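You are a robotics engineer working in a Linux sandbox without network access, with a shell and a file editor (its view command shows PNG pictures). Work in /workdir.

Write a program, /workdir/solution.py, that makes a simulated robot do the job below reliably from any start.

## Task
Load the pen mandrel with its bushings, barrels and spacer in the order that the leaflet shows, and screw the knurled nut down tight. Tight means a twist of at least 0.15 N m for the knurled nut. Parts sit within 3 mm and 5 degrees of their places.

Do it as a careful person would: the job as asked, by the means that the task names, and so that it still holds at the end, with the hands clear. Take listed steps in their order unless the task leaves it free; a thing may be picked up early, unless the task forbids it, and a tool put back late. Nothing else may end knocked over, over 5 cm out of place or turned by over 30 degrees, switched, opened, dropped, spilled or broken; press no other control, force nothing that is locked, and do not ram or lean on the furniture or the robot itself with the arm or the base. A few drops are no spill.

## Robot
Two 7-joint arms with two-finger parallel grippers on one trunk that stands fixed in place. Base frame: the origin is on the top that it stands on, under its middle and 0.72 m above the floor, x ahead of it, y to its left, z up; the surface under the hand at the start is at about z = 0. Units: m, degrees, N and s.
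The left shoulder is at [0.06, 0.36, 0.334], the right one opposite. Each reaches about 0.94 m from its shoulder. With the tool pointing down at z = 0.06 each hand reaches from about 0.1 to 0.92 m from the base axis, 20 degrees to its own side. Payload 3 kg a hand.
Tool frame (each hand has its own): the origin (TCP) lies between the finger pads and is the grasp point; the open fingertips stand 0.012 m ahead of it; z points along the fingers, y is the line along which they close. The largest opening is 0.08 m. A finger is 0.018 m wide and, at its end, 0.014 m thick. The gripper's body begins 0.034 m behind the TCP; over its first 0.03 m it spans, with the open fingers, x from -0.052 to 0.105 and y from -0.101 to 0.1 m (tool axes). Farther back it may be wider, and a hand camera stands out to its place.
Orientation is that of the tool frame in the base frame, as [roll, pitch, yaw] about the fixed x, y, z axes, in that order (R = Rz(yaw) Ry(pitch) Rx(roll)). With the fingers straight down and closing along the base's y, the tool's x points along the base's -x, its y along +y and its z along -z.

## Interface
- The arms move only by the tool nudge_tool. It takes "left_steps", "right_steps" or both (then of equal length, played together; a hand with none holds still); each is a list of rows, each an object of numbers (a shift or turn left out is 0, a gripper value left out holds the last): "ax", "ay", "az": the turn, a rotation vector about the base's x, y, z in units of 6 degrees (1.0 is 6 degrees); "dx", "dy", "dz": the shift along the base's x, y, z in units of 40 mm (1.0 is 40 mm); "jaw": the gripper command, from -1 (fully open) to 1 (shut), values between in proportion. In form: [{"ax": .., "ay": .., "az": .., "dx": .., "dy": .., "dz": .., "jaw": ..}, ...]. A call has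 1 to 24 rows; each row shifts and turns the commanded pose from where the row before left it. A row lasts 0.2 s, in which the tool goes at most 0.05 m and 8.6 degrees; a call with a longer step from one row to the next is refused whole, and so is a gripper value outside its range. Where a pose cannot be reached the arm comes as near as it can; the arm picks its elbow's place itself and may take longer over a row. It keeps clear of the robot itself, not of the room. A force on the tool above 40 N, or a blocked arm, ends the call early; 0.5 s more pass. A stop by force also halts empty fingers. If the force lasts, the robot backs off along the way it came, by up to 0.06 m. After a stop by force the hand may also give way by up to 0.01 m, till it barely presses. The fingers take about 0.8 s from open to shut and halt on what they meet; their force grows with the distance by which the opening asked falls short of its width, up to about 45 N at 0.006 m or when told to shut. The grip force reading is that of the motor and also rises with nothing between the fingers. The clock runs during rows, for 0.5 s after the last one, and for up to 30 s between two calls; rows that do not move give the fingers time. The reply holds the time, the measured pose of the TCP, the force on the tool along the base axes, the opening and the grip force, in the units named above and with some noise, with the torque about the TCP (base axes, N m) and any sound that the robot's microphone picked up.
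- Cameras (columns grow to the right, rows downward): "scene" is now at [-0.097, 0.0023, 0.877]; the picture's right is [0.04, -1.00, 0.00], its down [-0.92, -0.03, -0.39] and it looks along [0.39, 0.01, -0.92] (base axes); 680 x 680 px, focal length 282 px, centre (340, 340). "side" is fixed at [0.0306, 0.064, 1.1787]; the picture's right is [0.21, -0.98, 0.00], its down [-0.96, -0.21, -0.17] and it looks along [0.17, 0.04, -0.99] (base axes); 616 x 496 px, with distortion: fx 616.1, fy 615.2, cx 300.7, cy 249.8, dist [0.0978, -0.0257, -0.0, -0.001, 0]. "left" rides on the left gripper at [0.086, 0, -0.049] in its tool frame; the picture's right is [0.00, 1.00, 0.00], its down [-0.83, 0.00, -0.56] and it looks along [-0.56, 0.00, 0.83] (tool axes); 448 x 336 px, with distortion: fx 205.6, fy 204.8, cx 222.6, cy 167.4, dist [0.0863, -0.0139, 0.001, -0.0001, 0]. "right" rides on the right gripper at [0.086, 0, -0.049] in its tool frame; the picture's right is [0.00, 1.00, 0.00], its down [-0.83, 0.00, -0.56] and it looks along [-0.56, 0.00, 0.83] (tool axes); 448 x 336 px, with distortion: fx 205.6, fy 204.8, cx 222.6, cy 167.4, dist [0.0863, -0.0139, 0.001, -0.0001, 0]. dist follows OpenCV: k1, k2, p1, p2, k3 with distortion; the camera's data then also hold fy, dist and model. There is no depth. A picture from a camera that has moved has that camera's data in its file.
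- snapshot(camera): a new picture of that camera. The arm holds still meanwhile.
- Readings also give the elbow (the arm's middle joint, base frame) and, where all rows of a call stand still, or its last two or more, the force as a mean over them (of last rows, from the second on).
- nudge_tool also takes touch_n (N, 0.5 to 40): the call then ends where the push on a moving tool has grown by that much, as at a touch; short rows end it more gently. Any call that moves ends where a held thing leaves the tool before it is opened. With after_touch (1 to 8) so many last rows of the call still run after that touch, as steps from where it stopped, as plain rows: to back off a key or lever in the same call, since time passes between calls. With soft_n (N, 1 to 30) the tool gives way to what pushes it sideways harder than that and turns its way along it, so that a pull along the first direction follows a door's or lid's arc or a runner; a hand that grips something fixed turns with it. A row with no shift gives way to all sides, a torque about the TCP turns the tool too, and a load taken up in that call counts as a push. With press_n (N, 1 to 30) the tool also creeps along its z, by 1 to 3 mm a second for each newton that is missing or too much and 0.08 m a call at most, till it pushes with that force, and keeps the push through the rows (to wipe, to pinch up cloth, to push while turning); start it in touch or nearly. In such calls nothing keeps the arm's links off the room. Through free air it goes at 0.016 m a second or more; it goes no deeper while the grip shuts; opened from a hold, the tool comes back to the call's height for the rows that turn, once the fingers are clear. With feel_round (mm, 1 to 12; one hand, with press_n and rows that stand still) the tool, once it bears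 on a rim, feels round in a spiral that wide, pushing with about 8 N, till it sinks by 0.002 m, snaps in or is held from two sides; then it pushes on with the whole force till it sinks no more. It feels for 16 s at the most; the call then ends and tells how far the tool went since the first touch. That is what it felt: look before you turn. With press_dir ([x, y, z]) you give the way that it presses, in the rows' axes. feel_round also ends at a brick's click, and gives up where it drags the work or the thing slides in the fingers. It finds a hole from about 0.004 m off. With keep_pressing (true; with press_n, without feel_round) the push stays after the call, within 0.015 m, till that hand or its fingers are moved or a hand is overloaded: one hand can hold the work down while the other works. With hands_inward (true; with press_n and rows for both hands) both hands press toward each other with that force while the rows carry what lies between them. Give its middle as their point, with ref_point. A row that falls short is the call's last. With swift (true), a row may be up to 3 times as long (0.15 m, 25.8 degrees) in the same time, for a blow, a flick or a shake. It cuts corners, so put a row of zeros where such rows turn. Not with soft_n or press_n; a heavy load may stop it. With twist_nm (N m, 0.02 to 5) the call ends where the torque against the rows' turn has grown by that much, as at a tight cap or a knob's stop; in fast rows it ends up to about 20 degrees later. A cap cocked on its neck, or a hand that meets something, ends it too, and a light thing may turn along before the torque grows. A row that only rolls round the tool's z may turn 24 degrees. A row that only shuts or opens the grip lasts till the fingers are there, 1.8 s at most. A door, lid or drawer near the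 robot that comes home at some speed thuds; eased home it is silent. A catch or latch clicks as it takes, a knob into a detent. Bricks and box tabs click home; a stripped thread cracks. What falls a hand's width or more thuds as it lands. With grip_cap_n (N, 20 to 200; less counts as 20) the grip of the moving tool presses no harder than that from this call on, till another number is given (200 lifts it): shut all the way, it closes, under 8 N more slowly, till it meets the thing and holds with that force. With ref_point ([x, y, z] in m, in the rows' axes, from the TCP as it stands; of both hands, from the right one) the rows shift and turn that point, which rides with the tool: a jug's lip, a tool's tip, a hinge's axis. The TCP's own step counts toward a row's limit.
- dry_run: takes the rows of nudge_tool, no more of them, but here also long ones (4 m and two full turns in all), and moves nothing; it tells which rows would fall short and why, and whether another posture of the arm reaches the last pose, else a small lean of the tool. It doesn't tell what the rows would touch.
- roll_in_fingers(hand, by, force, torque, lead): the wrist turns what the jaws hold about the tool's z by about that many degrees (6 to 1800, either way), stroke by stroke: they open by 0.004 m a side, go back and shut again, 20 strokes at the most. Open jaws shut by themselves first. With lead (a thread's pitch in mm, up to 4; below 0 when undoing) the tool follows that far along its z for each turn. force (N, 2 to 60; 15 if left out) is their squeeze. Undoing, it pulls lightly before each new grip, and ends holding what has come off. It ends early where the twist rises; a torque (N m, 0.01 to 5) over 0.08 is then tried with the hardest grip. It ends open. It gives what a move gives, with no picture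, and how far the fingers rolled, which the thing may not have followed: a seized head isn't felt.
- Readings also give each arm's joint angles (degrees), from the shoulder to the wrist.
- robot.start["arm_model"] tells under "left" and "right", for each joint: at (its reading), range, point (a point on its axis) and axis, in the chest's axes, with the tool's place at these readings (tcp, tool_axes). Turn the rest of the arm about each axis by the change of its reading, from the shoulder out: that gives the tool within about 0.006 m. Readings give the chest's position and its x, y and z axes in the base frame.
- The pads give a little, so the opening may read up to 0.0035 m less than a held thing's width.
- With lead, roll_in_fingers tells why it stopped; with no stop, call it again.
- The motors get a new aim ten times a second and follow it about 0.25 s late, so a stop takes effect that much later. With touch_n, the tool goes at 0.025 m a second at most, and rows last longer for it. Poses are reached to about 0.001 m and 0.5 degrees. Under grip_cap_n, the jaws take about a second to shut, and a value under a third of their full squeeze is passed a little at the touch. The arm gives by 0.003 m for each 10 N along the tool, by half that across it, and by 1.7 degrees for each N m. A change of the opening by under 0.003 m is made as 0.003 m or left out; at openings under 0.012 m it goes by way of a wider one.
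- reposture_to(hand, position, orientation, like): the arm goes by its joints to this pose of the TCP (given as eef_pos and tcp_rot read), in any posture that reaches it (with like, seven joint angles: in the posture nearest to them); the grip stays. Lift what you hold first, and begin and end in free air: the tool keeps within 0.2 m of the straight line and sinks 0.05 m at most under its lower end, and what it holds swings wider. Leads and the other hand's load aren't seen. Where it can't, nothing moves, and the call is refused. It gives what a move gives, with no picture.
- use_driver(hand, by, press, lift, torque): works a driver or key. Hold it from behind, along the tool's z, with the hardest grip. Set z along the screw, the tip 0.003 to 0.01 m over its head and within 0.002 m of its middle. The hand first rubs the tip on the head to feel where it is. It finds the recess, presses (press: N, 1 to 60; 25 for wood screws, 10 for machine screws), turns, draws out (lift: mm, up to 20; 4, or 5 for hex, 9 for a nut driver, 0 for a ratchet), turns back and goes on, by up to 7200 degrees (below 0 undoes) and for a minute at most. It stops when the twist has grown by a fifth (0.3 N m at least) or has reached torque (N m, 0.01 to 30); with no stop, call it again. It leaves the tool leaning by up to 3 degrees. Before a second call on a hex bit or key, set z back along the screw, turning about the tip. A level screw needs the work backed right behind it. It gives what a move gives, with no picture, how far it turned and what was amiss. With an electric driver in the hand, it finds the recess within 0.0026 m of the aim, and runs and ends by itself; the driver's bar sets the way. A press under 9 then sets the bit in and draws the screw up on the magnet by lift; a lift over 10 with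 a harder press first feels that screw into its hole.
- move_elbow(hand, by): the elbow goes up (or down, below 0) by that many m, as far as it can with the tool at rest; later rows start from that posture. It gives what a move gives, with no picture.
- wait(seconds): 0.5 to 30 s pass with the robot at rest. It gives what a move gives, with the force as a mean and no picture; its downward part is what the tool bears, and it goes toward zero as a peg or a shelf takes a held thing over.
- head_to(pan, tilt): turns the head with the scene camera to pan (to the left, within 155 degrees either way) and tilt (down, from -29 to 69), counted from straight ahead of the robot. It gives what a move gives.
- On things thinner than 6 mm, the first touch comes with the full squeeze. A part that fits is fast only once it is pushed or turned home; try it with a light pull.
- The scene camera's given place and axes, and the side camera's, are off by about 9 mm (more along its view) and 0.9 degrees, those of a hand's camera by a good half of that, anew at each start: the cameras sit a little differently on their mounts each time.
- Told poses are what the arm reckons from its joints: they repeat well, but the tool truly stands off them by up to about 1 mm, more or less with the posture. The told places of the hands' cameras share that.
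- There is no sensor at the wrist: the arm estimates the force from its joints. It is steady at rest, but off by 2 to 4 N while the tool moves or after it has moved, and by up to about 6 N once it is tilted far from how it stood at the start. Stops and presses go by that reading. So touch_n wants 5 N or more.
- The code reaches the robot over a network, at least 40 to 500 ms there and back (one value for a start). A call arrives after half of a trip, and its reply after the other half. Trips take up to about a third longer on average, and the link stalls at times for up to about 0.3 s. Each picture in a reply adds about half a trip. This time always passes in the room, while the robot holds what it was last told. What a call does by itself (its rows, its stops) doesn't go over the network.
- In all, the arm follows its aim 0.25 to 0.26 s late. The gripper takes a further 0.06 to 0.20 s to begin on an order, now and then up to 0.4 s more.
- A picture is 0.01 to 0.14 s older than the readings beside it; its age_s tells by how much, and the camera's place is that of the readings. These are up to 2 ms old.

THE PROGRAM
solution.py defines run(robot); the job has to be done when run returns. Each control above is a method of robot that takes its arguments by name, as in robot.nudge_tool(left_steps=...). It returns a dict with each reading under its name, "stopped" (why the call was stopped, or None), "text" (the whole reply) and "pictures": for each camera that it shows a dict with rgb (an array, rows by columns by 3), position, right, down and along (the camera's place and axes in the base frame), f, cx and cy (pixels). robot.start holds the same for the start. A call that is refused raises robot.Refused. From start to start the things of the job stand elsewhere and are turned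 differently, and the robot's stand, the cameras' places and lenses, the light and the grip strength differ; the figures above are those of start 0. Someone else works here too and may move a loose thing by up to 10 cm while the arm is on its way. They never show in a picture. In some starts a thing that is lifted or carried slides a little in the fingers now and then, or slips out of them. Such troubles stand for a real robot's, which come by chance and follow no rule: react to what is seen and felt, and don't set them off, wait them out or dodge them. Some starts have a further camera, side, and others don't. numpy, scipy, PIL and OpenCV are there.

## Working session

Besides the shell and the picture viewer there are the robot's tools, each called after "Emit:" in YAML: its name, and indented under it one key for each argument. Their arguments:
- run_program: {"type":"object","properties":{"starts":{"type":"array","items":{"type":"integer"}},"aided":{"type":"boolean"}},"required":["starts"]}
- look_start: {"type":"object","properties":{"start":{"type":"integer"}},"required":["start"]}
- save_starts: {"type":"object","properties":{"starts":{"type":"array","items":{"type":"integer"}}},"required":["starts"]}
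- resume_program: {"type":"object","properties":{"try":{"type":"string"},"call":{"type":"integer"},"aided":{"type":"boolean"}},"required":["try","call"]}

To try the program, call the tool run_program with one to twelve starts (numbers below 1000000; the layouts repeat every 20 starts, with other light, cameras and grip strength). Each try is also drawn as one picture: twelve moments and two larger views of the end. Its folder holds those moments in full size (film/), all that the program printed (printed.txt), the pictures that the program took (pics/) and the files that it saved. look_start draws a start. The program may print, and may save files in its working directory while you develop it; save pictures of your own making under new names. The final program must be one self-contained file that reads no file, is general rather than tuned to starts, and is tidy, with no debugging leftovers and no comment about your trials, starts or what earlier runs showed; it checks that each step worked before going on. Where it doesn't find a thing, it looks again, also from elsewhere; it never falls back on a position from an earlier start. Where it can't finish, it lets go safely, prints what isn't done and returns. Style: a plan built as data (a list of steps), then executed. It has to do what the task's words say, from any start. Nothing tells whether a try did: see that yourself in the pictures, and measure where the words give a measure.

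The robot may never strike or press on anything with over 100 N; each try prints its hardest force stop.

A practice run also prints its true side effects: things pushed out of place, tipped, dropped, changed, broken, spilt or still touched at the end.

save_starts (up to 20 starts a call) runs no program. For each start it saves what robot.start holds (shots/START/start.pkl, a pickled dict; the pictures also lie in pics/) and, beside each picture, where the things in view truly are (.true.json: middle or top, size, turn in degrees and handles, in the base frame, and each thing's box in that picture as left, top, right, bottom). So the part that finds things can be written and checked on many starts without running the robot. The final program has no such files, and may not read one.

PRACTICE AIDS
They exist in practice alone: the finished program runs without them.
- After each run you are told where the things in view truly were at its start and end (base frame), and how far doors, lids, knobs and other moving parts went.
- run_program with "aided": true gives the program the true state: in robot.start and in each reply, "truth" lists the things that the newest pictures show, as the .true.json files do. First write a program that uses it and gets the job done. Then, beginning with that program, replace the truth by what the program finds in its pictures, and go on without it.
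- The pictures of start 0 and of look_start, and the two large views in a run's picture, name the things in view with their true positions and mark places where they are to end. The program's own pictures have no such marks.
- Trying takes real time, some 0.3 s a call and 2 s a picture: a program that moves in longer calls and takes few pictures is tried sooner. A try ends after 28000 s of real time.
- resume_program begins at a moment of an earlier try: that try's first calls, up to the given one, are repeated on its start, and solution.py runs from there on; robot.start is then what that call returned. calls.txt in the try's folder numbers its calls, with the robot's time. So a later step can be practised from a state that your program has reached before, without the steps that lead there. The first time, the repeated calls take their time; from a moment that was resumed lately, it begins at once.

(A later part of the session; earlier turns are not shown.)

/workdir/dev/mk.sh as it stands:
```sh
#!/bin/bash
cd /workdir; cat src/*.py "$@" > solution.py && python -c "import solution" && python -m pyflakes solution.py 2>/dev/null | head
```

```bash
cd /workdir && dev/mk.sh && wc -l solution.py && sed -n 1,420p solution.py
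```

```text
1799 solution.py
"""Load the pen mandrel in the leaflet's order and screw the knurled nut down tight.

The head's camera finds the mandrel; each hand's camera is then calibrated on the mandrel's foot and finds the
loose parts by fitting their shapes to its pictures. One hand, the loader, threads the parts on the rod and
turns the nut; the other fetches what the loader can't reach. PLAN, at the end, lists the steps. Each step
checks its result and is tried again, after a fresh look, if a part has been moved or has slipped.

Lengths are in metres and angles in degrees. A pose is [x, y, z, yaw, tilt]: the place of the TCP, the heading
in which the hand's camera looks, and the lean of the tool about the line along which the fingers close
(0 is straight down; above 0 the camera's side rises).
"""

from collections import Counter
from contextlib import suppress
from dataclasses import dataclass, replace
from functools import cache

import cv2
import numpy as np
from scipy.ndimage import gaussian_filter1d, map_coordinates, maximum_filter, uniform_filter1d
from scipy.optimize import least_squares, linear_sum_assignment
from scipy.spatial.transform import Rotation


# ------------------------------------------------------------------------------------------
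# The things of the job
# ------------------------------------------------------------------------------------------

@dataclass(frozen=True)
class Kind:
    name: str
    width: float
    height: float
    square: bool
    colour: tuple               # how much lighter, redder and yellower than the bench it looks
    colour_spread: tuple
    hub: float = 0.0            # the height of a narrow hub at its lower end

    def underside(self, bore):
        """How far the part reaches below its centre when its bore points this way."""
        return (self.height * abs(bore[2]) + self.width * np.hypot(*bore[:2])) / 2


STEEL = Kind("steel bushing", 0.013, 0.014, False, (0.15, 0.12, -0.08), (0.55, 0.07, 0.13))
WALNUT = Kind("long walnut barrel", 0.021, 0.053, True, (-0.25, 0.38, 0.05), (0.35, 0.08, 0.12))
BRASS = Kind("brass bushing", 0.016, 0.012, False, (0.1, 0.30, 0.48), (0.6, 0.10, 0.26))
MAPLE = Kind("short maple barrel", 0.021, 0.041, True, (0.5, 0.24, 0.05), (0.35, 0.07, 0.12))
SPACER = Kind("spacer", 0.017, 0.012, False, (-0.5, 0.13, -0.11), (0.45, 0.07, 0.11))
NUT = Kind("knurled nut", 0.024, 0.014, False, (0.15, 0.32, 0.55), (0.6, 0.10, 0.30), 0.004)
KINDS = (STEEL, WALNUT, BRASS, MAPLE, SPACER, NUT)
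BORE, HUB_WIDTH = 0.007, 0.014

FOOT = np.array([0.078, 0.112, 0.020])      # the mandrel's wooden foot
COLLAR_TOP = 0.034
ROD_TOP = 0.188
PITCH = 0.001
LEAFLET_WIDTH, LEAFLET_LENGTH, LEAFLET_LEAN = 0.42, 0.297, 27.0

UP = np.array([0.0, 0.0, 1.0])
FINGERTIP = 0.012                           # how far the fingertips stand ahead of the TCP
FINGER_ROOM = 0.013                         # how much wider than a part the fingers open
TRAVEL_HEIGHT = 0.255                       # the longest part clears the rod at this height


# ------------------------------------------------------------------------------------------
# Geometry: poses, the arms' chains and what they must keep clear of
# ------------------------------------------------------------------------------------------

def turn(axis, degrees):
    """Rotation matrices about one axis, for any array of angles."""
    angle = np.radians(np.asarray(degrees, float))[..., None, None]
    cross = np.cross(np.eye(3), axis)
    return np.eye(3) + np.sin(angle) * cross + (1 - np.cos(angle)) * (cross @ cross)


def tool_axes(pose):
    return turn(UP, pose[..., 3]) @ turn([0, 1, 0], 180 + pose[..., 4])


def heading(degrees):
    return turn(UP, degrees)[..., 0]


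def wrap(degrees, period=360):
    return (degrees + period / 2) % period - period / 2


def hover_over(pose, slant=0.0, lean=(0.0, 0.0)):
    """The pose drawn back to the travel height, on a slant that is this share of the tool's tilt and
    that leans besides by so much in x and y for each metre of rise."""
    along = tool_axes(pose * [1, 1, 1, 1, slant])[..., 2]
    hover = np.array(pose, float)
    hover[..., :3] += (along / along[..., 2:] + [*lean, 0]) * np.maximum(TRAVEL_HEIGHT - pose[..., 2:3], 0)
    return hover


def hovers_over(pose):
    """The hover poses from which a hand may come down to a pose, the plainest first."""
    return ([hover_over(pose, slant) for slant in (0.5, 0, 1)]
            + [hover_over(pose, 0.5, lean) for lean in ((0.2, 0), (0, 0.2), (0, -0.2))])


def between(start, goal, fractions, pivot=None):
    """Poses from start to goal: on a straight line, or swung round the pivot, but not out towards the wall."""
    start, goal = np.broadcast_arrays(start, goal)
    poses = start + np.multiply.outer(fractions, goal - start)
    if pivot is not None:
        ends = [np.log((p[..., :2] - pivot[:2]) @ [1, 1j]) for p in (start, goal)]
        arm = np.exp(ends[0] + np.multiply.outer(fractions, ends[1] - ends[0]))
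        poses[..., 0] = np.minimum(pivot[0] + arm.real, np.maximum(np.maximum(start, goal)[..., 0], 0.38))
        poses[..., 1] = pivot[1] + arm.imag
    return poses


def box(centre, size, axes=np.eye(3), radius=0.0):
    """An obstacle: a box, grown all round by the radius."""
    return np.array(centre, float), axes, np.array(size) / 2, radius


def ball(centre, radius):
    return box(centre, np.zeros(3), radius=radius)


def capsule(a, b, radius):
    a, b = np.array(a, float), np.array(b, float)
    axes = Rotation.align_vectors([b - a], [UP])[0].as_matrix()
    return box((a + b) / 2, [0, 0, np.linalg.norm(b - a)], axes, radius)


def grown(obstacles, by):
    return [(centre, axes, half, radius + by) for centre, axes, half, radius in obstacles]


def distance(points, obstacles):
    """Distance from each point to the nearest obstacle, below 0 inside one."""
    points = np.asarray(points)
    nearest = np.full(points.shape[:-1], np.inf)
    for centre, axes, half, radius in obstacles:
        out = np.abs((points - centre) @ axes) - half
        gap = np.linalg.norm(np.maximum(out, 0), axis=-1) + np.minimum(out.max(-1), 0)
        nearest = np.minimum(nearest, gap - radius)
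    return nearest


def gripper_spheres(opening, mirror):
    """Spheres [x, y, z, radius] in the tool frame that cover a hand; the fingers' six come first."""
    fingers = [[0, side * (opening / 2 + out), z, radius] for side in (1, -1)
               for out, z, radius in ((0.007, 0.003, 0.010), (0.012, -0.012, 0.012), (0.016, -0.027, 0.013))]
    body = ([[0, y, -0.055, 0.023] for y in np.linspace(-0.082, 0.082, 11)]
            + [[0, y, -0.087, 0.031] for y in np.linspace(-0.074, 0.074, 7)])
    back = [[-0.037, y, z, 0.018] for y in (-0.009, 0.009) for z in (-0.059, -0.078)]
    camera = [[0.092, 0, -0.066, 0.020], [0.062, 0, -0.088, 0.014], [0.038, 0, -0.100, 0.015]]
    wrist = [[0, -0.058 * mirror, -0.125, 0.036], *[[x, 0.066 * mirror, -0.108, 0.022] for x in (-0.012, 0.012)],
             [0, 0, -0.130, 0.046], [0, 0, -0.165, 0.048], [0, 0, -0.207, 0.052], [0, 0, -0.250, 0.052]]
    return np.array(fingers + body + back + camera + wrist)


def clearance(centres, radii, obstacles):
    """The least gap between an arm's spheres and the obstacles or, fingers aside, the bench."""
    return np.minimum((distance(centres, obstacles) - radii).min(-1), (centres[..., 2] - radii)[..., 6:].min(-1))


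class Chain:
    """One arm's kinematics, for many postures at once."""

    def __init__(self, model, chest):
        self.at, self.limits = np.array(model["at"]), np.array(model["range"])
        self.points = np.array(model["point"]) + chest
        self.axes = np.array(model["axis"]) / np.linalg.norm(model["axis"], axis=1)[:, None]
        self.tcp = np.array(model["tcp"]) + chest
        self.tool = Rotation.from_matrix(np.array(model["tool_axes"]).T).as_matrix()
        self.shoulder = self.points[0]
        self.mirror = np.sign(self.shoulder[1])     # the arms are mirror images of each other

    def forward(self, joints):
        """The TCP, the tool's axes, and each joint's point and axis."""
        rotation = np.broadcast_to(np.eye(3), joints.shape[:-1] + (3, 3))
        shift, points, axes = np.zeros(3), [], []
        for i, (point, axis) in enumerate(zip(self.points, self.axes)):
            points.append(rotation @ point + shift)
            axes.append(rotation @ axis)
            rotation = rotation @ turn(axis, joints[..., i] - self.at[i])
            shift = points[-1] - rotation @ point
        return rotation @ self.tcp + shift, rotation @ self.tool, np.stack(points, -2), np.stack(axes, -2)

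    def spare(self, joints, axes=None):
        """The degrees that a posture has to spare at the joints' ends and in the elbow's swing."""
        axes = self.forward(joints)[3] if axes is None else axes
        room = np.minimum(joints - self.limits[:, 0], self.limits[:, 1] - joints).min(-1)
        return np.minimum(room, ELBOW_SWING - np.degrees(np.arcsin(np.abs(axes[..., 3, 2]))))

    def track(self, joints, poses, swivel=0.0):
        """The postures along paths of poses, with the least joint motion as the arm picks them, and the
        degrees that each has to spare. A swivel, in degrees of joint motion for each pose, takes the elbow
        round the line from shoulder to wrist meanwhile."""
        joints = np.broadcast_to(joints, poses.shape[1:-1] + (7,))
        drift = np.zeros(joints.shape) + [-1, 0, 1, 0, 0, 0, 0]
        postures, spare = [], []
        for pose, wanted in zip(poses, tool_axes(poses)):
            for correction in range(3):
                tcp, tool, points, axes = self.forward(joints)
                error = np.concatenate([pose[..., :3] - tcp, np.cross(tool, wanted, axis=-2).sum(-1) / 2], -1)
                rates = np.concatenate([np.cross(axes, tcp[..., None, :] - points), axes], -1)
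                gram = np.swapaxes(rates, -1, -2) @ rates + 1e-4 * np.eye(6)
                joints = joints + np.degrees(rates @ np.linalg.solve(gram, error[..., None]))[..., 0]
                if correction == 0 and np.any(swivel):
                    idle = np.linalg.svd(rates)[0][..., 6]
                    drift = idle * np.where(np.sum(idle * drift, -1) < 0, -1, 1)[..., None]
                    joints = joints + drift * np.asarray(swivel)[..., None]
            spare.append(np.where(np.linalg.norm(error, axis=-1) < 0.003, self.spare(joints, axes), -90))
            postures.append(joints)
        return np.array(postures), np.array(spare)

    def spheres(self, joints, opening):
        """Centres and radii of spheres that cover the arm from the fingers up to the upper arm."""
        tcp, tool, points, axes = self.forward(joints)
        hand = gripper_spheres(opening, self.mirror)
        upper, elbow, wrist = points[..., 2, :], points[..., 3, :], points[..., 5, :]
        elbow_axis, wrist_axis, forearm = axes[..., 3, :], -self.mirror * axes[..., 5, :], axes[..., 4, :]
        forearm = forearm * np.sign(np.sum(forearm * (elbow - wrist), -1))[..., None]
        flange = tcp - 0.2 * tool[..., 2]
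        links = [((wrist + flange) / 2, 0.054), (wrist, 0.055),
                 (wrist + 0.04 * wrist_axis, 0.055), (wrist + 0.08 * wrist_axis, 0.052),
                 (wrist + 0.08 * forearm + 0.08 * wrist_axis, 0.04),
                 (wrist + 0.15 * forearm + 0.06 * wrist_axis, 0.045),
                 (wrist + 0.23 * forearm, 0.06), (wrist + 0.31 * forearm, 0.06),
                 (elbow + 0.05 * elbow_axis, 0.062), (elbow - 0.05 * elbow_axis, 0.062),
                 (0.25 * self.shoulder + 0.75 * upper, 0.062), (0.55 * self.shoulder + 0.45 * upper, 0.062)]
        centres = np.concatenate([tcp[..., None, :] + hand[:, :3] @ np.swapaxes(tool, -1, -2),
                                  np.stack([centre for centre, _ in links], -2)], -2)
        return centres, np.r_[hand[:, 3], [radius + 0.006 for _, radius in links]]

    def stand(self):
        """The arm's foot and column."""
        foot = self.shoulder * [1, 1, 0]
        return [capsule(foot - 0.05 * UP, foot + 0.01 * UP, 0.073), capsule(foot, foot + 0.24 * UP, 0.060),
                box(foot + [-0.058, 0, 0.009], [0.186, 0.175, 0.018]),
                capsule(foot + [-0.06, 0, 0.05], foot + [0, 0, 0.07], 0.07)]

    def keep_out(self):
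        """The zone round the foot and the column that the robot keeps its hands out of."""
        foot = self.shoulder * [1, 1, 0]
        return [capsule(foot + 0.03 * UP, foot + 0.167 * UP, 0.101),
                capsule(foot + [-0.07, 0, 0.04], foot + 0.07 * UP, 0.106),
                capsule(foot + [-0.02, -0.04, 0], foot + [-0.02, 0.04, 0], 0.085)]

    def body(self, joints):
        """The arm above its column as obstacles, with the berth that the robot gives its moving links."""
        across = self.forward(joints)[3][1]
        centres, radii = self.spheres(joints, 0.08)
        return ([capsule(self.shoulder - 0.086 * across, self.shoulder + 0.086 * across, 0.066)]
                + [capsule(self.shoulder + side * across, self.shoulder - 0.15 * UP, 0.070) for side in (0.035, -0.035)]
                + [ball(centre, radius + 0.06) for centre, radius in zip(centres[:-1], radii) if radius > 0.039]
                + [ball(centres[-1], radii[-1] + 0.01), ball(centres[:6].mean(0) + 0.06 * UP, 0.16)])


LEAST_CLEARANCE, JOINT_MARGIN = 0.003, 2.0
ELBOW_SWING = 32        # with its elbow swung out farther, an arm does not keep to the planned posture
UPRIGHT_ARM = 6         # with its upper arm this near the upright, an arm can't be told how to swivel
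CAMERA_POST = [capsule([0, 0, -0.05], [0, 0, 0.05], 0.059), box([-0.028, 0, 0.108], [0.20, 0.066, 0.036]),
               capsule([0.015, 0, 0.11], [-0.16, 0, 0.85], 0.025), capsule([-0.02, 0, 0.25], [-0.16, 0, 0.85], 0.045)]
BENCH = box([0.27, 0, 0], [0.76, 0.84, 0])
WALL_AND_SHELF = [box([0.87, 0, 0.5], [0.4, 3, 2]), box([0.70, 0, 0.615], [0.38, 3, 0.09]),
                  box([0.70, 0, 0.52], [0.24, 3, 0.12])]


@dataclass
class Reach:
    """A way to bring a hand to a pose: across to the hover pose, into a posture, then down."""
    choice: int
    pose: np.ndarray
    hover: np.ndarray
    posture: np.ndarray
    clearance: float
    merit: float
    detour: bool = False

    def above(self, pose, rise):
        """A pose drawn back, parallel to this reach's way down, till it has risen by so much."""
        return pose + (self.hover - self.pose) * rise / (self.hover[2] - self.pose[2])


def ways_down(poses, hand, obstacles, least):
    """For each pose, the hover pose from which a hand comes down to it most freely, and its clearance on that way."""
    spread = hand[:, :3] @ np.swapaxes(tool_axes(poses), -1, -2)
    at_end = clearance(poses[:, None, :3] + spread, hand[:, 3], obstacles)
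    hovers, room = poses.copy(), np.full(len(poses), least - 0.001)
    for trials in hovers_over(poses):
        gap = np.where(room < 0.015, at_end, 0)
        for level in between(trials, poses, np.linspace(0, 1, 13)[:-1]):
            better = gap > room + 0.001
            centres = level[better, None, :3] + spread[better]
            gap[better] = np.minimum(gap[better], clearance(centres, hand[:, 3], obstacles))
        better = gap > room + 0.001
        hovers[better], room[better] = trials[better], gap[better]
    return hovers, room


def find_reaches(chain, joints, start, poses, hovers, room, merits, opening, obstacles, least):
    """The ways in which an arm can get to one of these poses with at least this clearance, best first."""
    way_down, room = between(hovers, poses, np.linspace(0, 1, 13)), room.copy()
    order = np.argsort(-(merits + worth(room)))
    order = order[room[order] > least]
    reaches, fractions = [], np.linspace(0, 1, 19)[1:]
    fading = np.clip(1.5 - 3 * fractions, 0, 1)     # what is lacking at the start is excused for a while
    spare_lacking = max(JOINT_MARGIN + 2 - chain.spare(joints), 0)
    gap_lacking = max(0.01 - clearance(*chain.spheres(joints, opening), obstacles), 0)
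    for batch in np.array_split(order, 1 + len(order) // 32):
        if len(batch) == 0 or (reaches and reaches[0].merit > merits[batch[0]] + worth(room[batch[0]])):
            break
        across, spare = chain.track(joints, between(start, hovers[batch], fractions, chain.shoulder))
        spare = spare + np.outer(fading, spare_lacking)
        gap = clearance(*chain.spheres(across[1::2], opening), obstacles)
        gap = (gap + np.outer(fading[1::2], gap_lacking)).min(0)
        usable = (spare.min(0) > JOINT_MARGIN) & (gap > LEAST_CLEARANCE)
        room[batch] = np.minimum(room[batch], gap)
        if not usable.any():
            continue

        # Each arrival is tried as it is and with the elbow swivelled by four amounts either way.
        batch, arrival = batch[usable], across[-1][usable]
        swivelled, spare = chain.track(arrival, np.tile(hovers[batch], (8, 2, 1, 1)), np.array([[-12.0], [12.0]]))
        swivelled, spare = swivelled[1::2], np.minimum.accumulate(spare)[1::2]
        postures = np.concatenate([arrival[None], swivelled.reshape(8, -1, 7)])
        spare[np.abs(swivelled[..., 1]) < UPRIGHT_ARM] = 0
        spare = np.concatenate([np.full((1, len(batch)), 90), spare.reshape(8, -1)])
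        down, spare_down = chain.track(postures, np.repeat(way_down[:, None, batch], 9, 1))
        spare = np.minimum(spare, spare_down.min(0))
        gap = clearance(*chain.spheres(down[[0, 3, 6, 8, 10, 11, 12]], opening), obstacles).min(0)
        gap = np.minimum(gap, room[batch])
        merit = (merits[batch] + worth(gap) + 0.3 * np.minimum(spare, 10) - 3
                 - 0.01 * np.abs(postures - arrival).max(-1) - (postures[..., 2] / 35) ** 2
                 - (np.ptp(down[..., 4], axis=0) / 25) ** 2)
        merit[(spare < JOINT_MARGIN) | (gap < least)] = -np.inf
        for column, (row, index) in enumerate(zip(merit.argmax(0), batch)):
            if np.isfinite(merit[row, column]):
                reaches.append(Reach(index, poses[index], hovers[index], postures[row, column],
                                     gap[row, column], merit[row, column]))
        reaches.sort(key=lambda reach: -reach.merit)
    return reaches


def worth(gap):
    """What a clearance counts for in a reach's merit: much while it is small, nothing more once ample."""
    return np.interp(gap, [-0.001, 0.002, 0.010, 0.020, 0.035], [-70, -34, -10, -3, 0])


# ------------------------------------------------------------------------------------------
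# Pictures
# ------------------------------------------------------------------------------------------

FINGER_BOXES = [(0.006, 0.0, [0.020, 0.014, 0.022]), (0.012, -0.014, [0.022, 0.019, 0.016]),
                (0.016, -0.035, [0.024, 0.026, 0.030])]     # how far out, how far along, size


def camera_axes(picture):
    return Rotation.from_matrix(np.array([picture["right"], picture["down"], picture["along"]]).T).as_matrix()


class View:
    """A picture and its camera. A hand's camera is placed by the hand's reading and its mount."""

    def __init__(self, picture, arm=None):
        self.rgb = picture["rgb"].astype(np.float32)
        red, green, blue = np.moveaxis(np.log(self.rgb + 8), -1, 0)
        self.light, self.redness, self.yellowness = (red + green + blue) / 3, red - green, green - blue
        self.size = np.array(self.rgb.shape[1::-1])
        self.focal = np.array([picture["f"], picture.get("fy", picture["f"])])
        self.middle = np.array([picture["cx"], picture["cy"]])
        self.distortion = np.array(picture.get("dist", np.zeros(5)), float)
        self.place, self.axes = np.array(picture["position"], float), camera_axes(picture)
        self.fingers = []
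        if arm:
            self.tcp, self.tool, self.opening = arm.position, self.axes @ arm.camera_axes.T, arm.opening
            self.fingers = [box(self.tcp + self.tool @ [0, side * (self.opening / 2 + out), z], size, self.tool)
                            for side in (1, -1) for out, z, size in FINGER_BOXES]
            self.told = self.tcp + self.tool @ arm.camera_place, self.axes
            self.remount(arm.mount)

    def remount(self, mount):
        """Shift and turn the camera from its told place, in its own axes."""
        place, axes = self.told
        self.place, self.axes = place + axes @ mount[:3], axes @ Rotation.from_rotvec(mount[3:]).as_matrix()
        return self

    def project(self, points):
        local = np.reshape(points - self.place, (-1, 3)) @ self.axes
        x, y = local.T[:2] / np.maximum(local[:, 2], 1e-3)
        k1, k2, p1, p2, k3 = self.distortion
        r2 = np.minimum(x * x + y * y, 3.0)
        gain = 1 + r2 * (k1 + r2 * (k2 + r2 * k3)) + 2 * (p2 * x + p1 * y)
        pixels = np.stack([x * gain + r2 * p2, y * gain + r2 * p1], -1) * self.focal + self.middle
        return pixels.reshape(np.shape(points)[:-1] + (2,))

    def shows(self, pixels, margin=2):
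        return ((pixels > margin) & (pixels < self.size - 1 - margin)).all(-1)

    def sees(self, points):
        """Which points lie in the picture and are not hidden by the camera's own fingers."""
        return self.shows(self.project(points)) & ~hidden(self.place, points, self.fingers)

    def study(self, obstacles, bench=None):
        """Work out the layers in which parts are sought: the colours against the bench's, and where
        the picture is clear of the fingers and of these obstacles."""
        pixels = np.stack(np.meshgrid(*[np.arange(1.5, length, 4) for length in self.size]), -1)
        flat = cv2.undistortPoints((pixels.reshape(-1, 1, 2) - self.middle) / self.focal, np.eye(3), self.distortion)
        rays = np.dstack([flat.reshape(pixels.shape), np.ones(pixels.shape[:2])]) @ self.axes.T
        ground = self.place + rays * (self.place[2] - 0.003) / np.maximum(-rays[..., 2:], 0.1)
        clear = ~hidden(self.place, ground, self.fingers + grown(obstacles, 0.003))
        colours = np.dstack([self.light, self.redness, self.yellowness])
        on_bench = colours[2::4, 2::4][clear & (distance(ground, [BENCH]) < 0.01)]
        self.bench = np.median(on_bench, axis=0) if bench is None or (obstacles and len(on_bench) > 1000) else bench
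        clear = cv2.resize(clear.astype(np.float32), self.size, interpolation=cv2.INTER_LINEAR)
        self.layers = np.dstack([cv2.GaussianBlur(colours - self.bench, (0, 0), 0.5), np.float32(clear > 0.7)])
        return self


def hidden(eye, points, obstacles):
    """Which points have an obstacle between them and the eye."""
    rays = np.reshape(points - eye, (-1, 3))
```

```bash
cd /workdir && sed -n 420,880p solution.py
```

```text
    rays = np.reshape(points - eye, (-1, 3))
    blocked = np.zeros(len(rays), bool)
    for obstacle in obstacles:
        centre, axes, half, radius = obstacle
        origin, local = (eye - centre) @ axes, rays @ axes + 1e-12
        sides = np.copysign(half + radius, local)
        enter = np.maximum(((-sides - origin) / local).max(1), 0)
        leave = np.minimum(((sides - origin) / local).min(1), 1)
        near = np.flatnonzero((enter < leave) & ~blocked)
        inside = eye + rays[near] * np.linspace(enter[near], leave[near], 7)[1:-1, :, None]
        blocked[near] = distance(inside, [obstacle]).min(0) < 1e-6
    return blocked.reshape(np.shape(points)[:-1])


def sample(image, pixels):
    """The image's values at an array of pixels [column, row]; outside the image they are 0."""
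    flat = np.reshape(pixels, (-1, 2))
    sheet = np.zeros((len(flat) // 512 + 1, 512, 2), np.float32)
    sheet.reshape(-1, 2)[:len(flat)] = flat
    values = cv2.remap(image, sheet, None, cv2.INTER_LINEAR).reshape((-1,) + image.shape[2:])
    return values[:len(flat)].reshape(np.shape(pixels)[:-1] + image.shape[2:])


def grid(centre, half, step, z=0.0):
    """Points of a level rectangle, with x along the first axis and y along the second."""
    counts = [round(extent / step) for extent in np.broadcast_to(half, 2)]
    along, across = [np.arange(-count, count + 1) * step for count in counts]
    return np.stack(np.broadcast_arrays(centre[0] + along[:, None], centre[1] + across, z), -1)


def search(score, start, steps, counts, rounds=3):
    """The best-scoring values on a grid round the start, then on ever finer grids round the best."""
    best, steps = np.array(start, float), np.array(steps, float)
    for _ in range(rounds):
        axes = [value + step * np.arange(-count, count + 1) for value, step, count in zip(best, steps, counts)]
        trials = np.stack(np.meshgrid(*axes), -1).reshape(-1, len(best))
        scores = np.concatenate([score(batch) for batch in np.array_split(trials, 1 + len(trials) // 500)])
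        best, steps, counts = trials[scores.argmax()], steps / 2.5, np.minimum(counts, 2)
    return best, scores.max()


# ------------------------------------------------------------------------------------------
# Finding the mandrel and the leaflet
# ------------------------------------------------------------------------------------------

def frame(width, length, inset, count=12):
    """Points round a rectangle about the origin, that far inside its edges."""
    along = np.linspace(-0.45, 0.45, count)
    return np.concatenate([np.c_[0 * along + side * (width / 2 - inset), along * length] for side in (1, -1)]
                          + [np.c_[along * width, 0 * along + side * (length / 2 - inset)] for side in (1, -1)])


def standing_out(view, image, inside, outside):
    """How much higher the image is at the inside points than at the outside ones."""
    inner, outer = view.project(inside), view.project(outside)
    step = sample(image, inner) - sample(image, outer)
    return np.mean(step * view.shows(inner) * view.shows(outer), -1)


def placed(points, places):
    """Points of a thing's own frame in the base frame, for each place [x, y, yaw] of the thing."""
    return points @ np.swapaxes(turn(UP, places[..., 2]), -1, -2) + places[..., None, :] * [1, 1, 0]


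def find_foot(view, start=(0.27, 0.0, 0.0), steps=(0.01, 0.01, 15), counts=(22, 45, 6)):
    """The rough place [x, y, yaw] of the mandrel's foot, a wooden slab on the green bench."""
    bench = grid(start, 0.18, 0.01)
    bench = np.median(sample(view.redness, view.project(bench[view.sees(bench)])))
    wood = cv2.GaussianBlur(np.clip((view.redness - bench) / 0.4, 0, 1), (0, 0), 1)
    rings = [np.pad(frame(*FOOT[:2], inset * steps[0], 6), ((0, 0), (0, 1)), constant_values=FOOT[2])
             for inset in (1.2, -1.4)]
    place, score = search(lambda places: standing_out(view, wood, *[placed(ring, places) for ring in rings]),
                          start, steps, counts, 4)
    return place if score > 0.5 else None


def find_leaflet(views, start=(0.47, 0.0, 0.0), steps=(0.012, 0.015, 4), counts=(10, 32, 7)):
    """The place [x, y, yaw] of the lower edge of the leaflet, a white card that leans back."""
    slope = turn([0, 1, 0], LEAFLET_LEAN)
    rings = [(frame(LEAFLET_LENGTH, LEAFLET_WIDTH, inset) + [LEAFLET_LENGTH / 2, 0]) @ slope.T[[2, 1]]
             for inset in (0.006, -0.006)]
    unprinted = [cv2.morphologyEx(view.rgb.min(2), cv2.MORPH_CLOSE, np.ones((5, 5))) for view in views]
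    whites = [cv2.GaussianBlur(np.log(image + 8), (0, 0), 1) for image in unprinted]
    place, score = search(lambda places: sum(standing_out(view, white, *[placed(ring, places) for ring in rings])
                                             for view, white in zip(views, whites)), start, steps, counts)
    return place if score > 0.25 else None


def leaflet_obstacle(place):
    axes = turn(UP, place[2]) @ turn([0, 1, 0], LEAFLET_LEAN)
    centre = place * [1, 1, 0] + axes @ [0.06, 0, LEAFLET_LENGTH / 2]
    return box(centre, [0.12, LEAFLET_WIDTH, LEAFLET_LENGTH], axes, 0.004)


# ------------------------------------------------------------------------------------------
# Calibration: where a hand's camera sits, from its finger pads and the mandrel's foot
# ------------------------------------------------------------------------------------------

PAD_FRONT, PAD_TOP = 0.0088, -0.0062                # a pad's faces, in the tool frame
PAD_FRONT_WIDTH, PAD_TOP_WIDTH = 0.0095, 0.0080


def pad_edges(view):
    """The edges between the dark pads and the light fingers, as pairs of end points."""
    front, top = view.opening / 2 + PAD_FRONT_WIDTH, view.opening / 2 + PAD_TOP_WIDTH
    edges = np.array([[[PAD_FRONT, front, 0.006], [PAD_FRONT, front, -0.004]],
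                      [[0.006, top, PAD_TOP], [-0.006, top, PAD_TOP]]])
    return view.tcp + np.concatenate([edges[:, ::-1], edges * [1, -1, 1]]) @ view.tool.T


def foot_edges(place):
    """The upper edges of the foot, as pairs of end points."""
    corners = placed(np.array([[1, 1, 2], [-1, 1, 2], [-1, -1, 2], [1, -1, 2]]) * FOOT / 2, place)
    following = np.roll(corners, -1, 0)
    return np.stack([0.92 * corners + 0.08 * following, 0.08 * corners + 0.92 * following], 1)


def along_edges(view, edges):
    """Pixels along each edge, and the way to its right in the picture."""
    fractions = np.linspace(0, 1, 10)[:, None]
    pixels = view.project(edges[..., :1, :] * (1 - fractions) + edges[..., 1:, :] * fractions)
    onward = np.gradient(pixels, axis=-2)
    return pixels, onward[..., ::-1] * [-1, 1] / (np.linalg.norm(onward, axis=-1, keepdims=True) + 1e-9)


def snap(view, image, edges, reach):
    """Where the image falls most steeply across each edge: pixels, their normals and the drop there."""
    pixels, normals = along_edges(view, edges)
    offsets = np.arange(-reach, reach + 0.01, 0.1)
    profiles = sample(image, pixels[..., None, :] + offsets[:, None] * normals[..., None, :])
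    slopes = -10 * gaussian_filter1d(uniform_filter1d(profiles, 3, 1, mode="nearest"), 6, order=1, mode="nearest")
    best = offsets[slopes.argmax(-1)]
    drop = slopes.max(-1) * view.shows(pixels) * (np.abs(best) < reach - 0.3)
    return pixels + best[..., None] * normals, normals, drop


def fit_camera(views, foot):
    """The mount of the camera that took these views, and the foot's place; None if they don't fit."""
    def pads_stand_out(shifts):
        total = 0
        for view in views:
            pixels, normals = along_edges(view, pad_edges(view) - (shifts @ view.axes.T)[:, None, None])
            sides = [sample(-view.light, pixels + step * normals) for step in (-8, -2.5, 2.5)]
            total = total + np.minimum(np.minimum(sides[0], sides[1]) - sides[2], 0.8).mean((1, 2))
        return total

    def misses(values):
        result = [values[3:6] * 60]
        for view, (pads, sides) in zip(views, found):
            view.remount(values[:6])
            for edges, (pixels, normals, weights) in ((pad_edges(view), pads), (foot_edges(values[6:]), sides)):
                result.append((np.sum((along_edges(view, edges)[0] - pixels) * normals, -1) * weights).ravel())
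        return np.concatenate(result)

    for view in views:
        view.remount(np.zeros(6))
    mount = np.r_[search(pads_stand_out, np.zeros(3), [0.002] * 3, [8] * 3)[0], 0, 0, 0]
    places = [find_foot(view.remount(mount), foot, [0.005, 0.005, 6], [12, 12, 3]) for view in views]
    if sum(place is not None for place in places) < 3:
        return None
    views, places = zip(*[(view, place) for view, place in zip(views, places) if place is not None])
    values = np.r_[mount, np.median(places, axis=0)]
    for reach in (5, 3, 2, 2):
        found = []
        for view in views:
            view.remount(values[:6])
            edges = foot_edges(values[6:])
            outline = np.cross(edges[:, 1] - edges[:, 0], view.place - edges[:, 0])[:, 2] > 0
            outline &= view.sees(edges).all(1)
            *pads, pad_drop = snap(view, -view.light, pad_edges(view), reach)
            *sides, side_drop = snap(view, view.redness, edges, reach)
            found.append([(*pads, 0.4 * (pad_drop > 0.1)), (*sides, (side_drop > 0.05) & outline[:, None])])
        fit = least_squares(misses, values, loss="soft_l1", f_scale=0.3, x_scale=[1e-3] * 8 + [0.3])
        values = fit.x
    misfit = np.abs(fit.fun[fit.fun != 0])
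    return (values[:6], values[6:]) if len(misfit) > 120 and np.median(misfit) < 0.3 else None


# ------------------------------------------------------------------------------------------
# Finding the parts
# ------------------------------------------------------------------------------------------

@dataclass(eq=False)
class Part:
    """A loose part. Its lean is 0 when it stands, 90 when its top points along its yaw, 180 on its head."""
    kind: Kind
    centre: np.ndarray
    yaw: float = 0.0
    lean: float = 0.0
    score: float = 0.0

    @property
    def axes(self):
        return turn(UP, self.yaw) @ turn([0, 1, 0], self.lean)

    @property
    def floor(self):
        """The height of what it rests on."""
        return self.centre[2] - self.kind.underside(self.axes[:, 2])

    @property
    def obstacle(self):
        return box(self.centre, [self.kind.width, self.kind.width, self.kind.height], self.axes)


def prism_edges(width, low, high, sides):
    """A prism's lower, upper and upright edges, each as its ends and the normals of the faces that meet in it."""
    normals = heading(np.arange(sides) * 360 / sides)
    before = np.roll(normals, 1, 0)
    corners = (normals + before) * width / 2 / (1 + normals[0] @ before[0])
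    following, up = np.roll(corners, -1, 0), np.tile(UP, (sides, 1))
    return [np.stack(edge, 1) for edge in ((corners + low * UP, following + low * UP, normals, -up),
                                           (corners + high * UP, following + high * UP, normals, up),
                                           (corners + low * UP, corners + high * UP, normals, before))]


@cache
def shape_of(kind):
    """In a part's own frame: pieces of its edges [middle, extent, normal, other normal] and
    points of its skin [point, normal]."""
    half, sides = kind.height / 2, 4 if kind.square else 14
    edges = prism_edges(kind.width, kind.hub - half, half, sides)
    rims = prism_edges(BORE, -half, half, 8)[:2] + prism_edges(HUB_WIDTH, -half, half, 10)[:bool(kind.hub)]
    edges = np.concatenate(edges + [rim[:, [0, 1, 3, 3]] for rim in rims])
    pieces = []
    for a, b, *normals in edges:
        count = int(np.linalg.norm(b - a) / 0.0075) + 1
        pieces += [[a + (b - a) * (i + 0.5) / count, (b - a) / count, *normals] for i in range(count)]
    around = heading(np.arange(0, 360, 90 if kind.square else 45))
    skin = ([[out * (kind.width + BORE) / 4 + end * half * UP, end * UP] for out in around for end in (1, -1)]
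            + [[out * kind.width / 2 + along * half * UP, out] for out in around for along in (-0.4, 0.4)])
    return np.array(pieces), np.array(skin)


CONTRAST_WEIGHTS = np.float32([1, 2.5, 1.5])    # of lightness, redness and yellowness


def edge_evidence(view, centres, pieces, reach):
    """For each placing: the contrast across its edges and the tint just outside its outline, with weights."""
    points = centres[:, None] + pieces[:, :, 0]
    smooth = np.abs(np.sum(pieces[0, :, 2] * pieces[0, :, 3], -1) - 0.9) < 0.05
    one, other = np.einsum("hpk,hpnk->nhp", view.place - points, pieces[:, :, 2:]) > 0
    starts, ends = view.project(points - pieces[:, :, 1] / 2), view.project(points + pieces[:, :, 1] / 2)
    middles, lengths = (starts + ends) / 2, np.linalg.norm(ends - starts, axis=-1) + 1e-6
    outward = (ends - starts)[..., ::-1] * [-1, 1] / lengths[..., None]
    outward *= np.sign(np.sum(outward * (middles - view.project(centres)[:, None]), -1, keepdims=True))
    step = max(0.9, reach * view.focal[0] / np.linalg.norm(view.place - centres[0]))
    inner, outer, beyond = [sample(view.layers, middles + out * outward) for out in (-step, step, step + 1.5)]
    clear = inner[..., 3] * outer[..., 3]
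    contrast = np.sqrt((inner - outer)[..., :3] ** 2 @ CONTRAST_WEIGHTS ** 2)
    tint = np.sqrt(beyond[..., 1:3] ** 2 @ CONTRAST_WEIGHTS[1:] ** 2)
    showing = np.where(smooth, one ^ other, one | other)    # a round side's edges show only in the outline
    return [(clear * np.log1p(contrast / 0.15), lengths * showing * (0.15 + 0.85 * clear)),
            (np.minimum(tint, 0.35), lengths * (one ^ other) * beyond[..., 3])]


def face_evidence(view, kind, centres, skin, bores):
    """For each placing: how far what faces upward is from the kind's colour, and how far a bore that
    should show fails to or one shows where none should, with weights."""
    spots = centres[:, None] + skin[:, :, 0]
    seen = sample(view.layers, view.project(spots))
    facing = np.einsum("hpk,hpk->hp", view.place - spots, skin[:, :, 1]) > 0
    weights = facing * seen[..., 3] * np.maximum(skin[:, :, 1, 2], 0)
    miss = np.sum(((seen[..., :3] - kind.colour) / kind.colour_spread) ** 2, -1)
    mouth = sample(view.layers, view.project(centres + bores * np.sign(bores[:, 2:]) * kind.height / 2))
    rim = np.r_[[[0, 0, 0]], heading(np.arange(0, 360, 45)) @ view.axes.T * (kind.width + BORE) / 4]
    middle = sample(view.layers, view.project(centres[:, None] + rim))[..., 0]
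    no_bore, false_bore = mouth[:, :1] - seen[..., 0] + 0.2, middle[:, 1:].min(1)[:, None] - middle[:, :1]
    amiss = np.where(np.abs(bores[:, 2:]) > 0.7, no_bore, false_bore)
    return [(np.log1p(miss / 2) - 1, weights), (np.clip(amiss, 0, 0.6), weights * mouth[:, 3:])]


def likeness(kind, centres, axes, views, reach):
    """How well parts with these centres and axes fit the views, their edges to within the reach.
    A true part scores 1 or more."""
    pieces, skin = [(shape.reshape(-1, 3) @ np.swapaxes(axes, -1, -2)).reshape((-1,) + shape.shape)
                    for shape in shape_of(kind)]
    sums = 0
    for view in views:
        evidence = edge_evidence(view, centres, pieces, reach) + face_evidence(view, kind, centres, skin, axes[..., 2])
        sums = sums + np.array([[np.sum(values * weights, 1), weights.sum(1)] for values, weights in evidence])
    contrast, tint, miscolour, wrong_bore = sums[:, 0] / (sums[:, 1] + [[5], [1], [0.5], [0.5]])
    return contrast - tint - 0.3 * miscolour - 1.2 * wrong_bore - 0.2


def best_views(views, point, count=3):
    """The views that show a point from near and from above, the best first."""
    ring = point + 0.009 * heading(np.arange(0, 360, 45))
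    merits = []
    for view in views:
        if np.linalg.norm((view.place - point)[:2]) < min(0.3, 1.8 * view.place[2]):
            clear = sample(view.layers, view.project(ring))[:, 3].mean()
            merits += [(clear * view.place[2] / np.linalg.norm(view.place - point) ** 2, view)] if clear > 0.7 else []
    return [view for _, view in sorted(merits, key=lambda entry: -entry[0])][:count]


def fit_part(part, views, span, turns=False):
    """The part moved by up to the span, and if told so turned at will, to where it fits the views best."""
    def score(reach):
        return lambda places: likeness(part.kind, np.c_[places[:, :2], np.full(len(places), part.centre[2])],
                                       turn(UP, places[:, 2]) @ turn([0, 1, 0], part.lean), views, reach)

    period = (360 if part.kind.hub else 180) if 0 < part.lean < 180 else 90 * part.kind.square
    step, yaw_step = (0.004, 12) if span > 0.01 else (0.002, 12 if part.kind.square else 22.5)
    count, yaw_count = int(np.ceil(span / step)), int(np.ceil(period / yaw_step / 2)) if turns else int(period > 0)
    place = [*part.centre[:2], part.yaw]
    place, value = search(score(0.7 * step), place, [step, step, yaw_step], [count, count, yaw_count], 1)
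    while step > 0.0004 and value > 0.4:
        step, yaw_step = step / 2.5, yaw_step / 2.5
        reach = max(0.7 * step, 0.0006)
        place, value = search(score(reach), place, [step, step, yaw_step], [2, 2, 2 * (period > 0)], 1)
    return replace(part, centre=np.r_[place[:2], part.centre[2]], yaw=place[2], score=value)


def oddness(view):
    """How much each pixel differs from its surroundings."""
    window = 2 * int(0.04 * view.focal[0] / view.place[2] / 4) + 1
    small = np.uint8(np.clip(view.layers[2::4, 2::4, :3] * view.layers[2::4, 2::4, 3:] * 80 + 128, 0, 255))
    around = cv2.resize((np.float32(cv2.medianBlur(small, window)) - 128) / 80, view.size)
    return np.sqrt((view.layers[..., :3] - around) ** 2 @ CONTRAST_WEIGHTS ** 2)


def find_spots(views, points):
    """The points of a grid, 2 mm apart, at which something small stands out in the views; the clearest first."""
    total = weight = 0.0
    for view in views:
        pixels, steepness = view.project(points), view.place[2] / np.linalg.norm(points - view.place, axis=-1)
        clear = sample(view.layers, pixels)[..., 3] * steepness ** 3
        total, weight = total + clear * np.minimum(sample(oddness(view), pixels), 0.8), weight + clear
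    roomy = cv2.erode(np.uint8(weight > 0.01), cv2.getStructuringElement(cv2.MORPH_ELLIPSE, (9, 9)))
    total, weight = [cv2.GaussianBlur(layer, (0, 0), 1.6) for layer in (total, weight)]
    odd = cv2.GaussianBlur(total / (weight + 0.15), (0, 0), 1.2) * roomy
    peaks = (odd == maximum_filter(odd, 9)) & (odd > 0.17)
    return points[peaks][np.argsort(-odd[peaks])]


def guesses_at(spot, floor, kinds, views):
    """Parts of each kind and in each posture that might be at a spot, fitted to the views."""
    views = best_views(views, spot)
    if not views:
        return []
    patch = grid(spot, 0.004, 0.002, spot[2])
    colour = np.median([sample(view.layers, view.project(patch)) for view in views], axis=(0, 1, 2))
    guesses = []
    for kind in kinds:
        if np.linalg.norm(((colour[:3] - kind.colour) / kind.colour_spread)[1:]) < 3.2:
            for lean in (0, 90, 180)[:2 + bool(kind.hub)]:
                rest = np.r_[spot[:2], floor + (kind.width if lean == 90 else kind.height) / 2]
                span = (0.028 if lean else 0.016) if kind.square else 0.006
                guesses.append(fit_part(Part(kind, rest, 0, lean), views, span, turns=True))
    return guesses


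LEAST_SCORE, UNSEEN_SCORE, KNOWN_BONUS = 0.7, 1.1, 0.25
LEAN_BONUS = {0: 0.08, 90: -0.06, 180: 0.19}    # evens out how readily each posture fits


def find_parts(views, points, wanted, known):
    """The loose parts of the wanted kinds: those known before, where the views bear them out or
    don't show their places, and those newly seen at the points of a grid."""
    ranked = []
    for part in known:
        others = grown([other.obstacle for other in known if other is not part], 0.005)
        showing = [view for view in best_views(views, part.centre) if not hidden(view.place, part.centre, others)]
        part = fit_part(part, showing, 0.004) if showing else part
        rank = part.score + LEAN_BONUS[part.lean] + KNOWN_BONUS / len(showing) ** 2 if showing else UNSEEN_SCORE
        ranked.append((rank, part))
    doubtful = [np.r_[part.centre[:2], part.floor + 0.010] for part in known if part.lean]
    for spot in doubtful + list(find_spots(views, points)):
        if not any(part.score > 1.25 and distance(spot, [part.obstacle]) < 0.002 for _, part in ranked[len(known):]):
            ranked += [(guess.score + LEAN_BONUS[guess.lean], guess)
                       for guess in guesses_at(spot, spot[2] - 0.010, set(wanted), views)]
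    places = []     # for each place, the best guess of all and the best of each kind
    for rank, part in sorted(ranked, key=lambda entry: -entry[0]):
        core = part.centre + np.outer([-0.3, 0, 0.3], part.axes[:, 2]) * part.kind.height
        eyes = [] if part in known else [view.place for view in best_views(views, part.centre)]
        taken = [guesses for leader, guesses in places if distance(core, [leader.obstacle]).min() < part.kind.width / 4]
        leaders = grown([leader.obstacle for leader, _ in places], 0.005)
        if taken:
            taken[0].setdefault(part.kind, (rank, part))
        elif not eyes or not all(hidden(eye, part.centre, leaders) for eye in eyes):
            places.append((part, {part.kind: (rank, part)}))
    gains = np.array([[max(guesses.get(kind, [0])[0] - LEAST_SCORE, 0) for _, guesses in places] for kind in wanted])
    return [places[place][1][wanted[slot]][1] for slot, place in zip(*linear_sum_assignment(gains, maximize=True))
            if gains[slot, place] > 0]


def outline_on_rod(view, kind, lower_end):
    """The contrast at the fainter of the two flanks that a part would show on the rod in a view from the side."""
    across = np.cross(UP, view.place - lower_end)
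    offsets = np.arange(kind.width / 2 - 0.002, kind.width / 2 * (1.42 if kind.square else 1) + 0.0021, 0.0005)
    line = lower_end + np.linspace(0.002, kind.height - 0.001, 12)[:, None] * UP
    points = line + np.multiply.outer([offsets, -offsets], across / np.linalg.norm(across))[:, :, None]
    colours = sample(view.layers, view.project(points))[..., :3]
    contrast = np.sqrt((colours[:, 4:] - colours[:, :-4]) ** 2 @ CONTRAST_WEIGHTS ** 2)
    return np.median(contrast, axis=2).max(1).min()


def nut_height(view, rod):
    """The height of the nut's lower end on the rod, from a view close by; None if the view doesn't show it."""
    def score(centres):
        return likeness(NUT, centres, np.tile(np.eye(3), (len(centres), 1, 1)), [view], 0.0007)

    centre, value = search(score, rod + ROD_TOP * UP, [0.001] * 3, [2, 2, 9], 2)
    return centre[2] - NUT.height / 2 if value > LEAST_SCORE else None


# ------------------------------------------------------------------------------------------
# The arms
# ------------------------------------------------------------------------------------------

EMPTY_PACE, CARRYING_PACE = 0.04, 0.022     # metres a row


class Trouble(Exception):
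    """A step did not work."""


class Link:
    """The line to the robot; it keeps the newest readings."""

    def __init__(self, robot):
        self.robot, self.readings = robot, robot.start

    def call(self, control, **arguments):
        try:
            reply = getattr(self.robot, control)(**arguments)
        except self.robot.Refused as refusal:
            raise Trouble(f"{control} was refused: {refusal}") from refusal
        if "left_eef_pos" in reply:
            self.readings = reply
        return reply


def rows_along(positions, attitudes):
    """Rows for nudge_tool that lead from the first place and attitude through the others, and the
    attitude at their end. The robot drops very small steps, so they are whole tenths of a mm and a degree."""
    rows, reached = [], Rotation.from_matrix(attitudes[0])
    for shift, attitude in zip(np.diff(positions.round(4), axis=0), Rotation.from_matrix(attitudes[1:])):
        step = (attitude * reached.inv()).as_rotvec(degrees=True).round(1)
        reached = Rotation.from_rotvec(step, degrees=True) * reached
        rows.append(dict(zip(("dx", "dy", "dz", "ax", "ay", "az"), np.r_[shift / 0.04, step / 6].tolist())))
    return rows, reached.as_matrix()


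class Arm:
    def __init__(self, link, side):
        self.link, self.side = link, side
        start = link.readings
        self.chain = Chain(start["arm_model"][side], np.array(start["chest position"]))
        self.camera_place = (start["pictures"][side]["position"] - self.position) @ self.axes
        self.camera_axes = self.axes.T @ camera_axes(start["pictures"][side])
        self.mount = np.zeros(6)        # how the camera truly sits off its told place
        self.bench = None               # the bench's colour in its camera
        self.last_yaw = 0.0             # keeps count of whole turns
        self.aim = self.position, self.axes
        self.pace = EMPTY_PACE
        self.trail = []                 # the way back to the parking place
        self.held_back = False          # whether its last move fell short
        mirror = self.chain.mirror
        self.parking = np.array([0.38, 0.50 * mirror, 0.38, 24 * mirror, 0])
```

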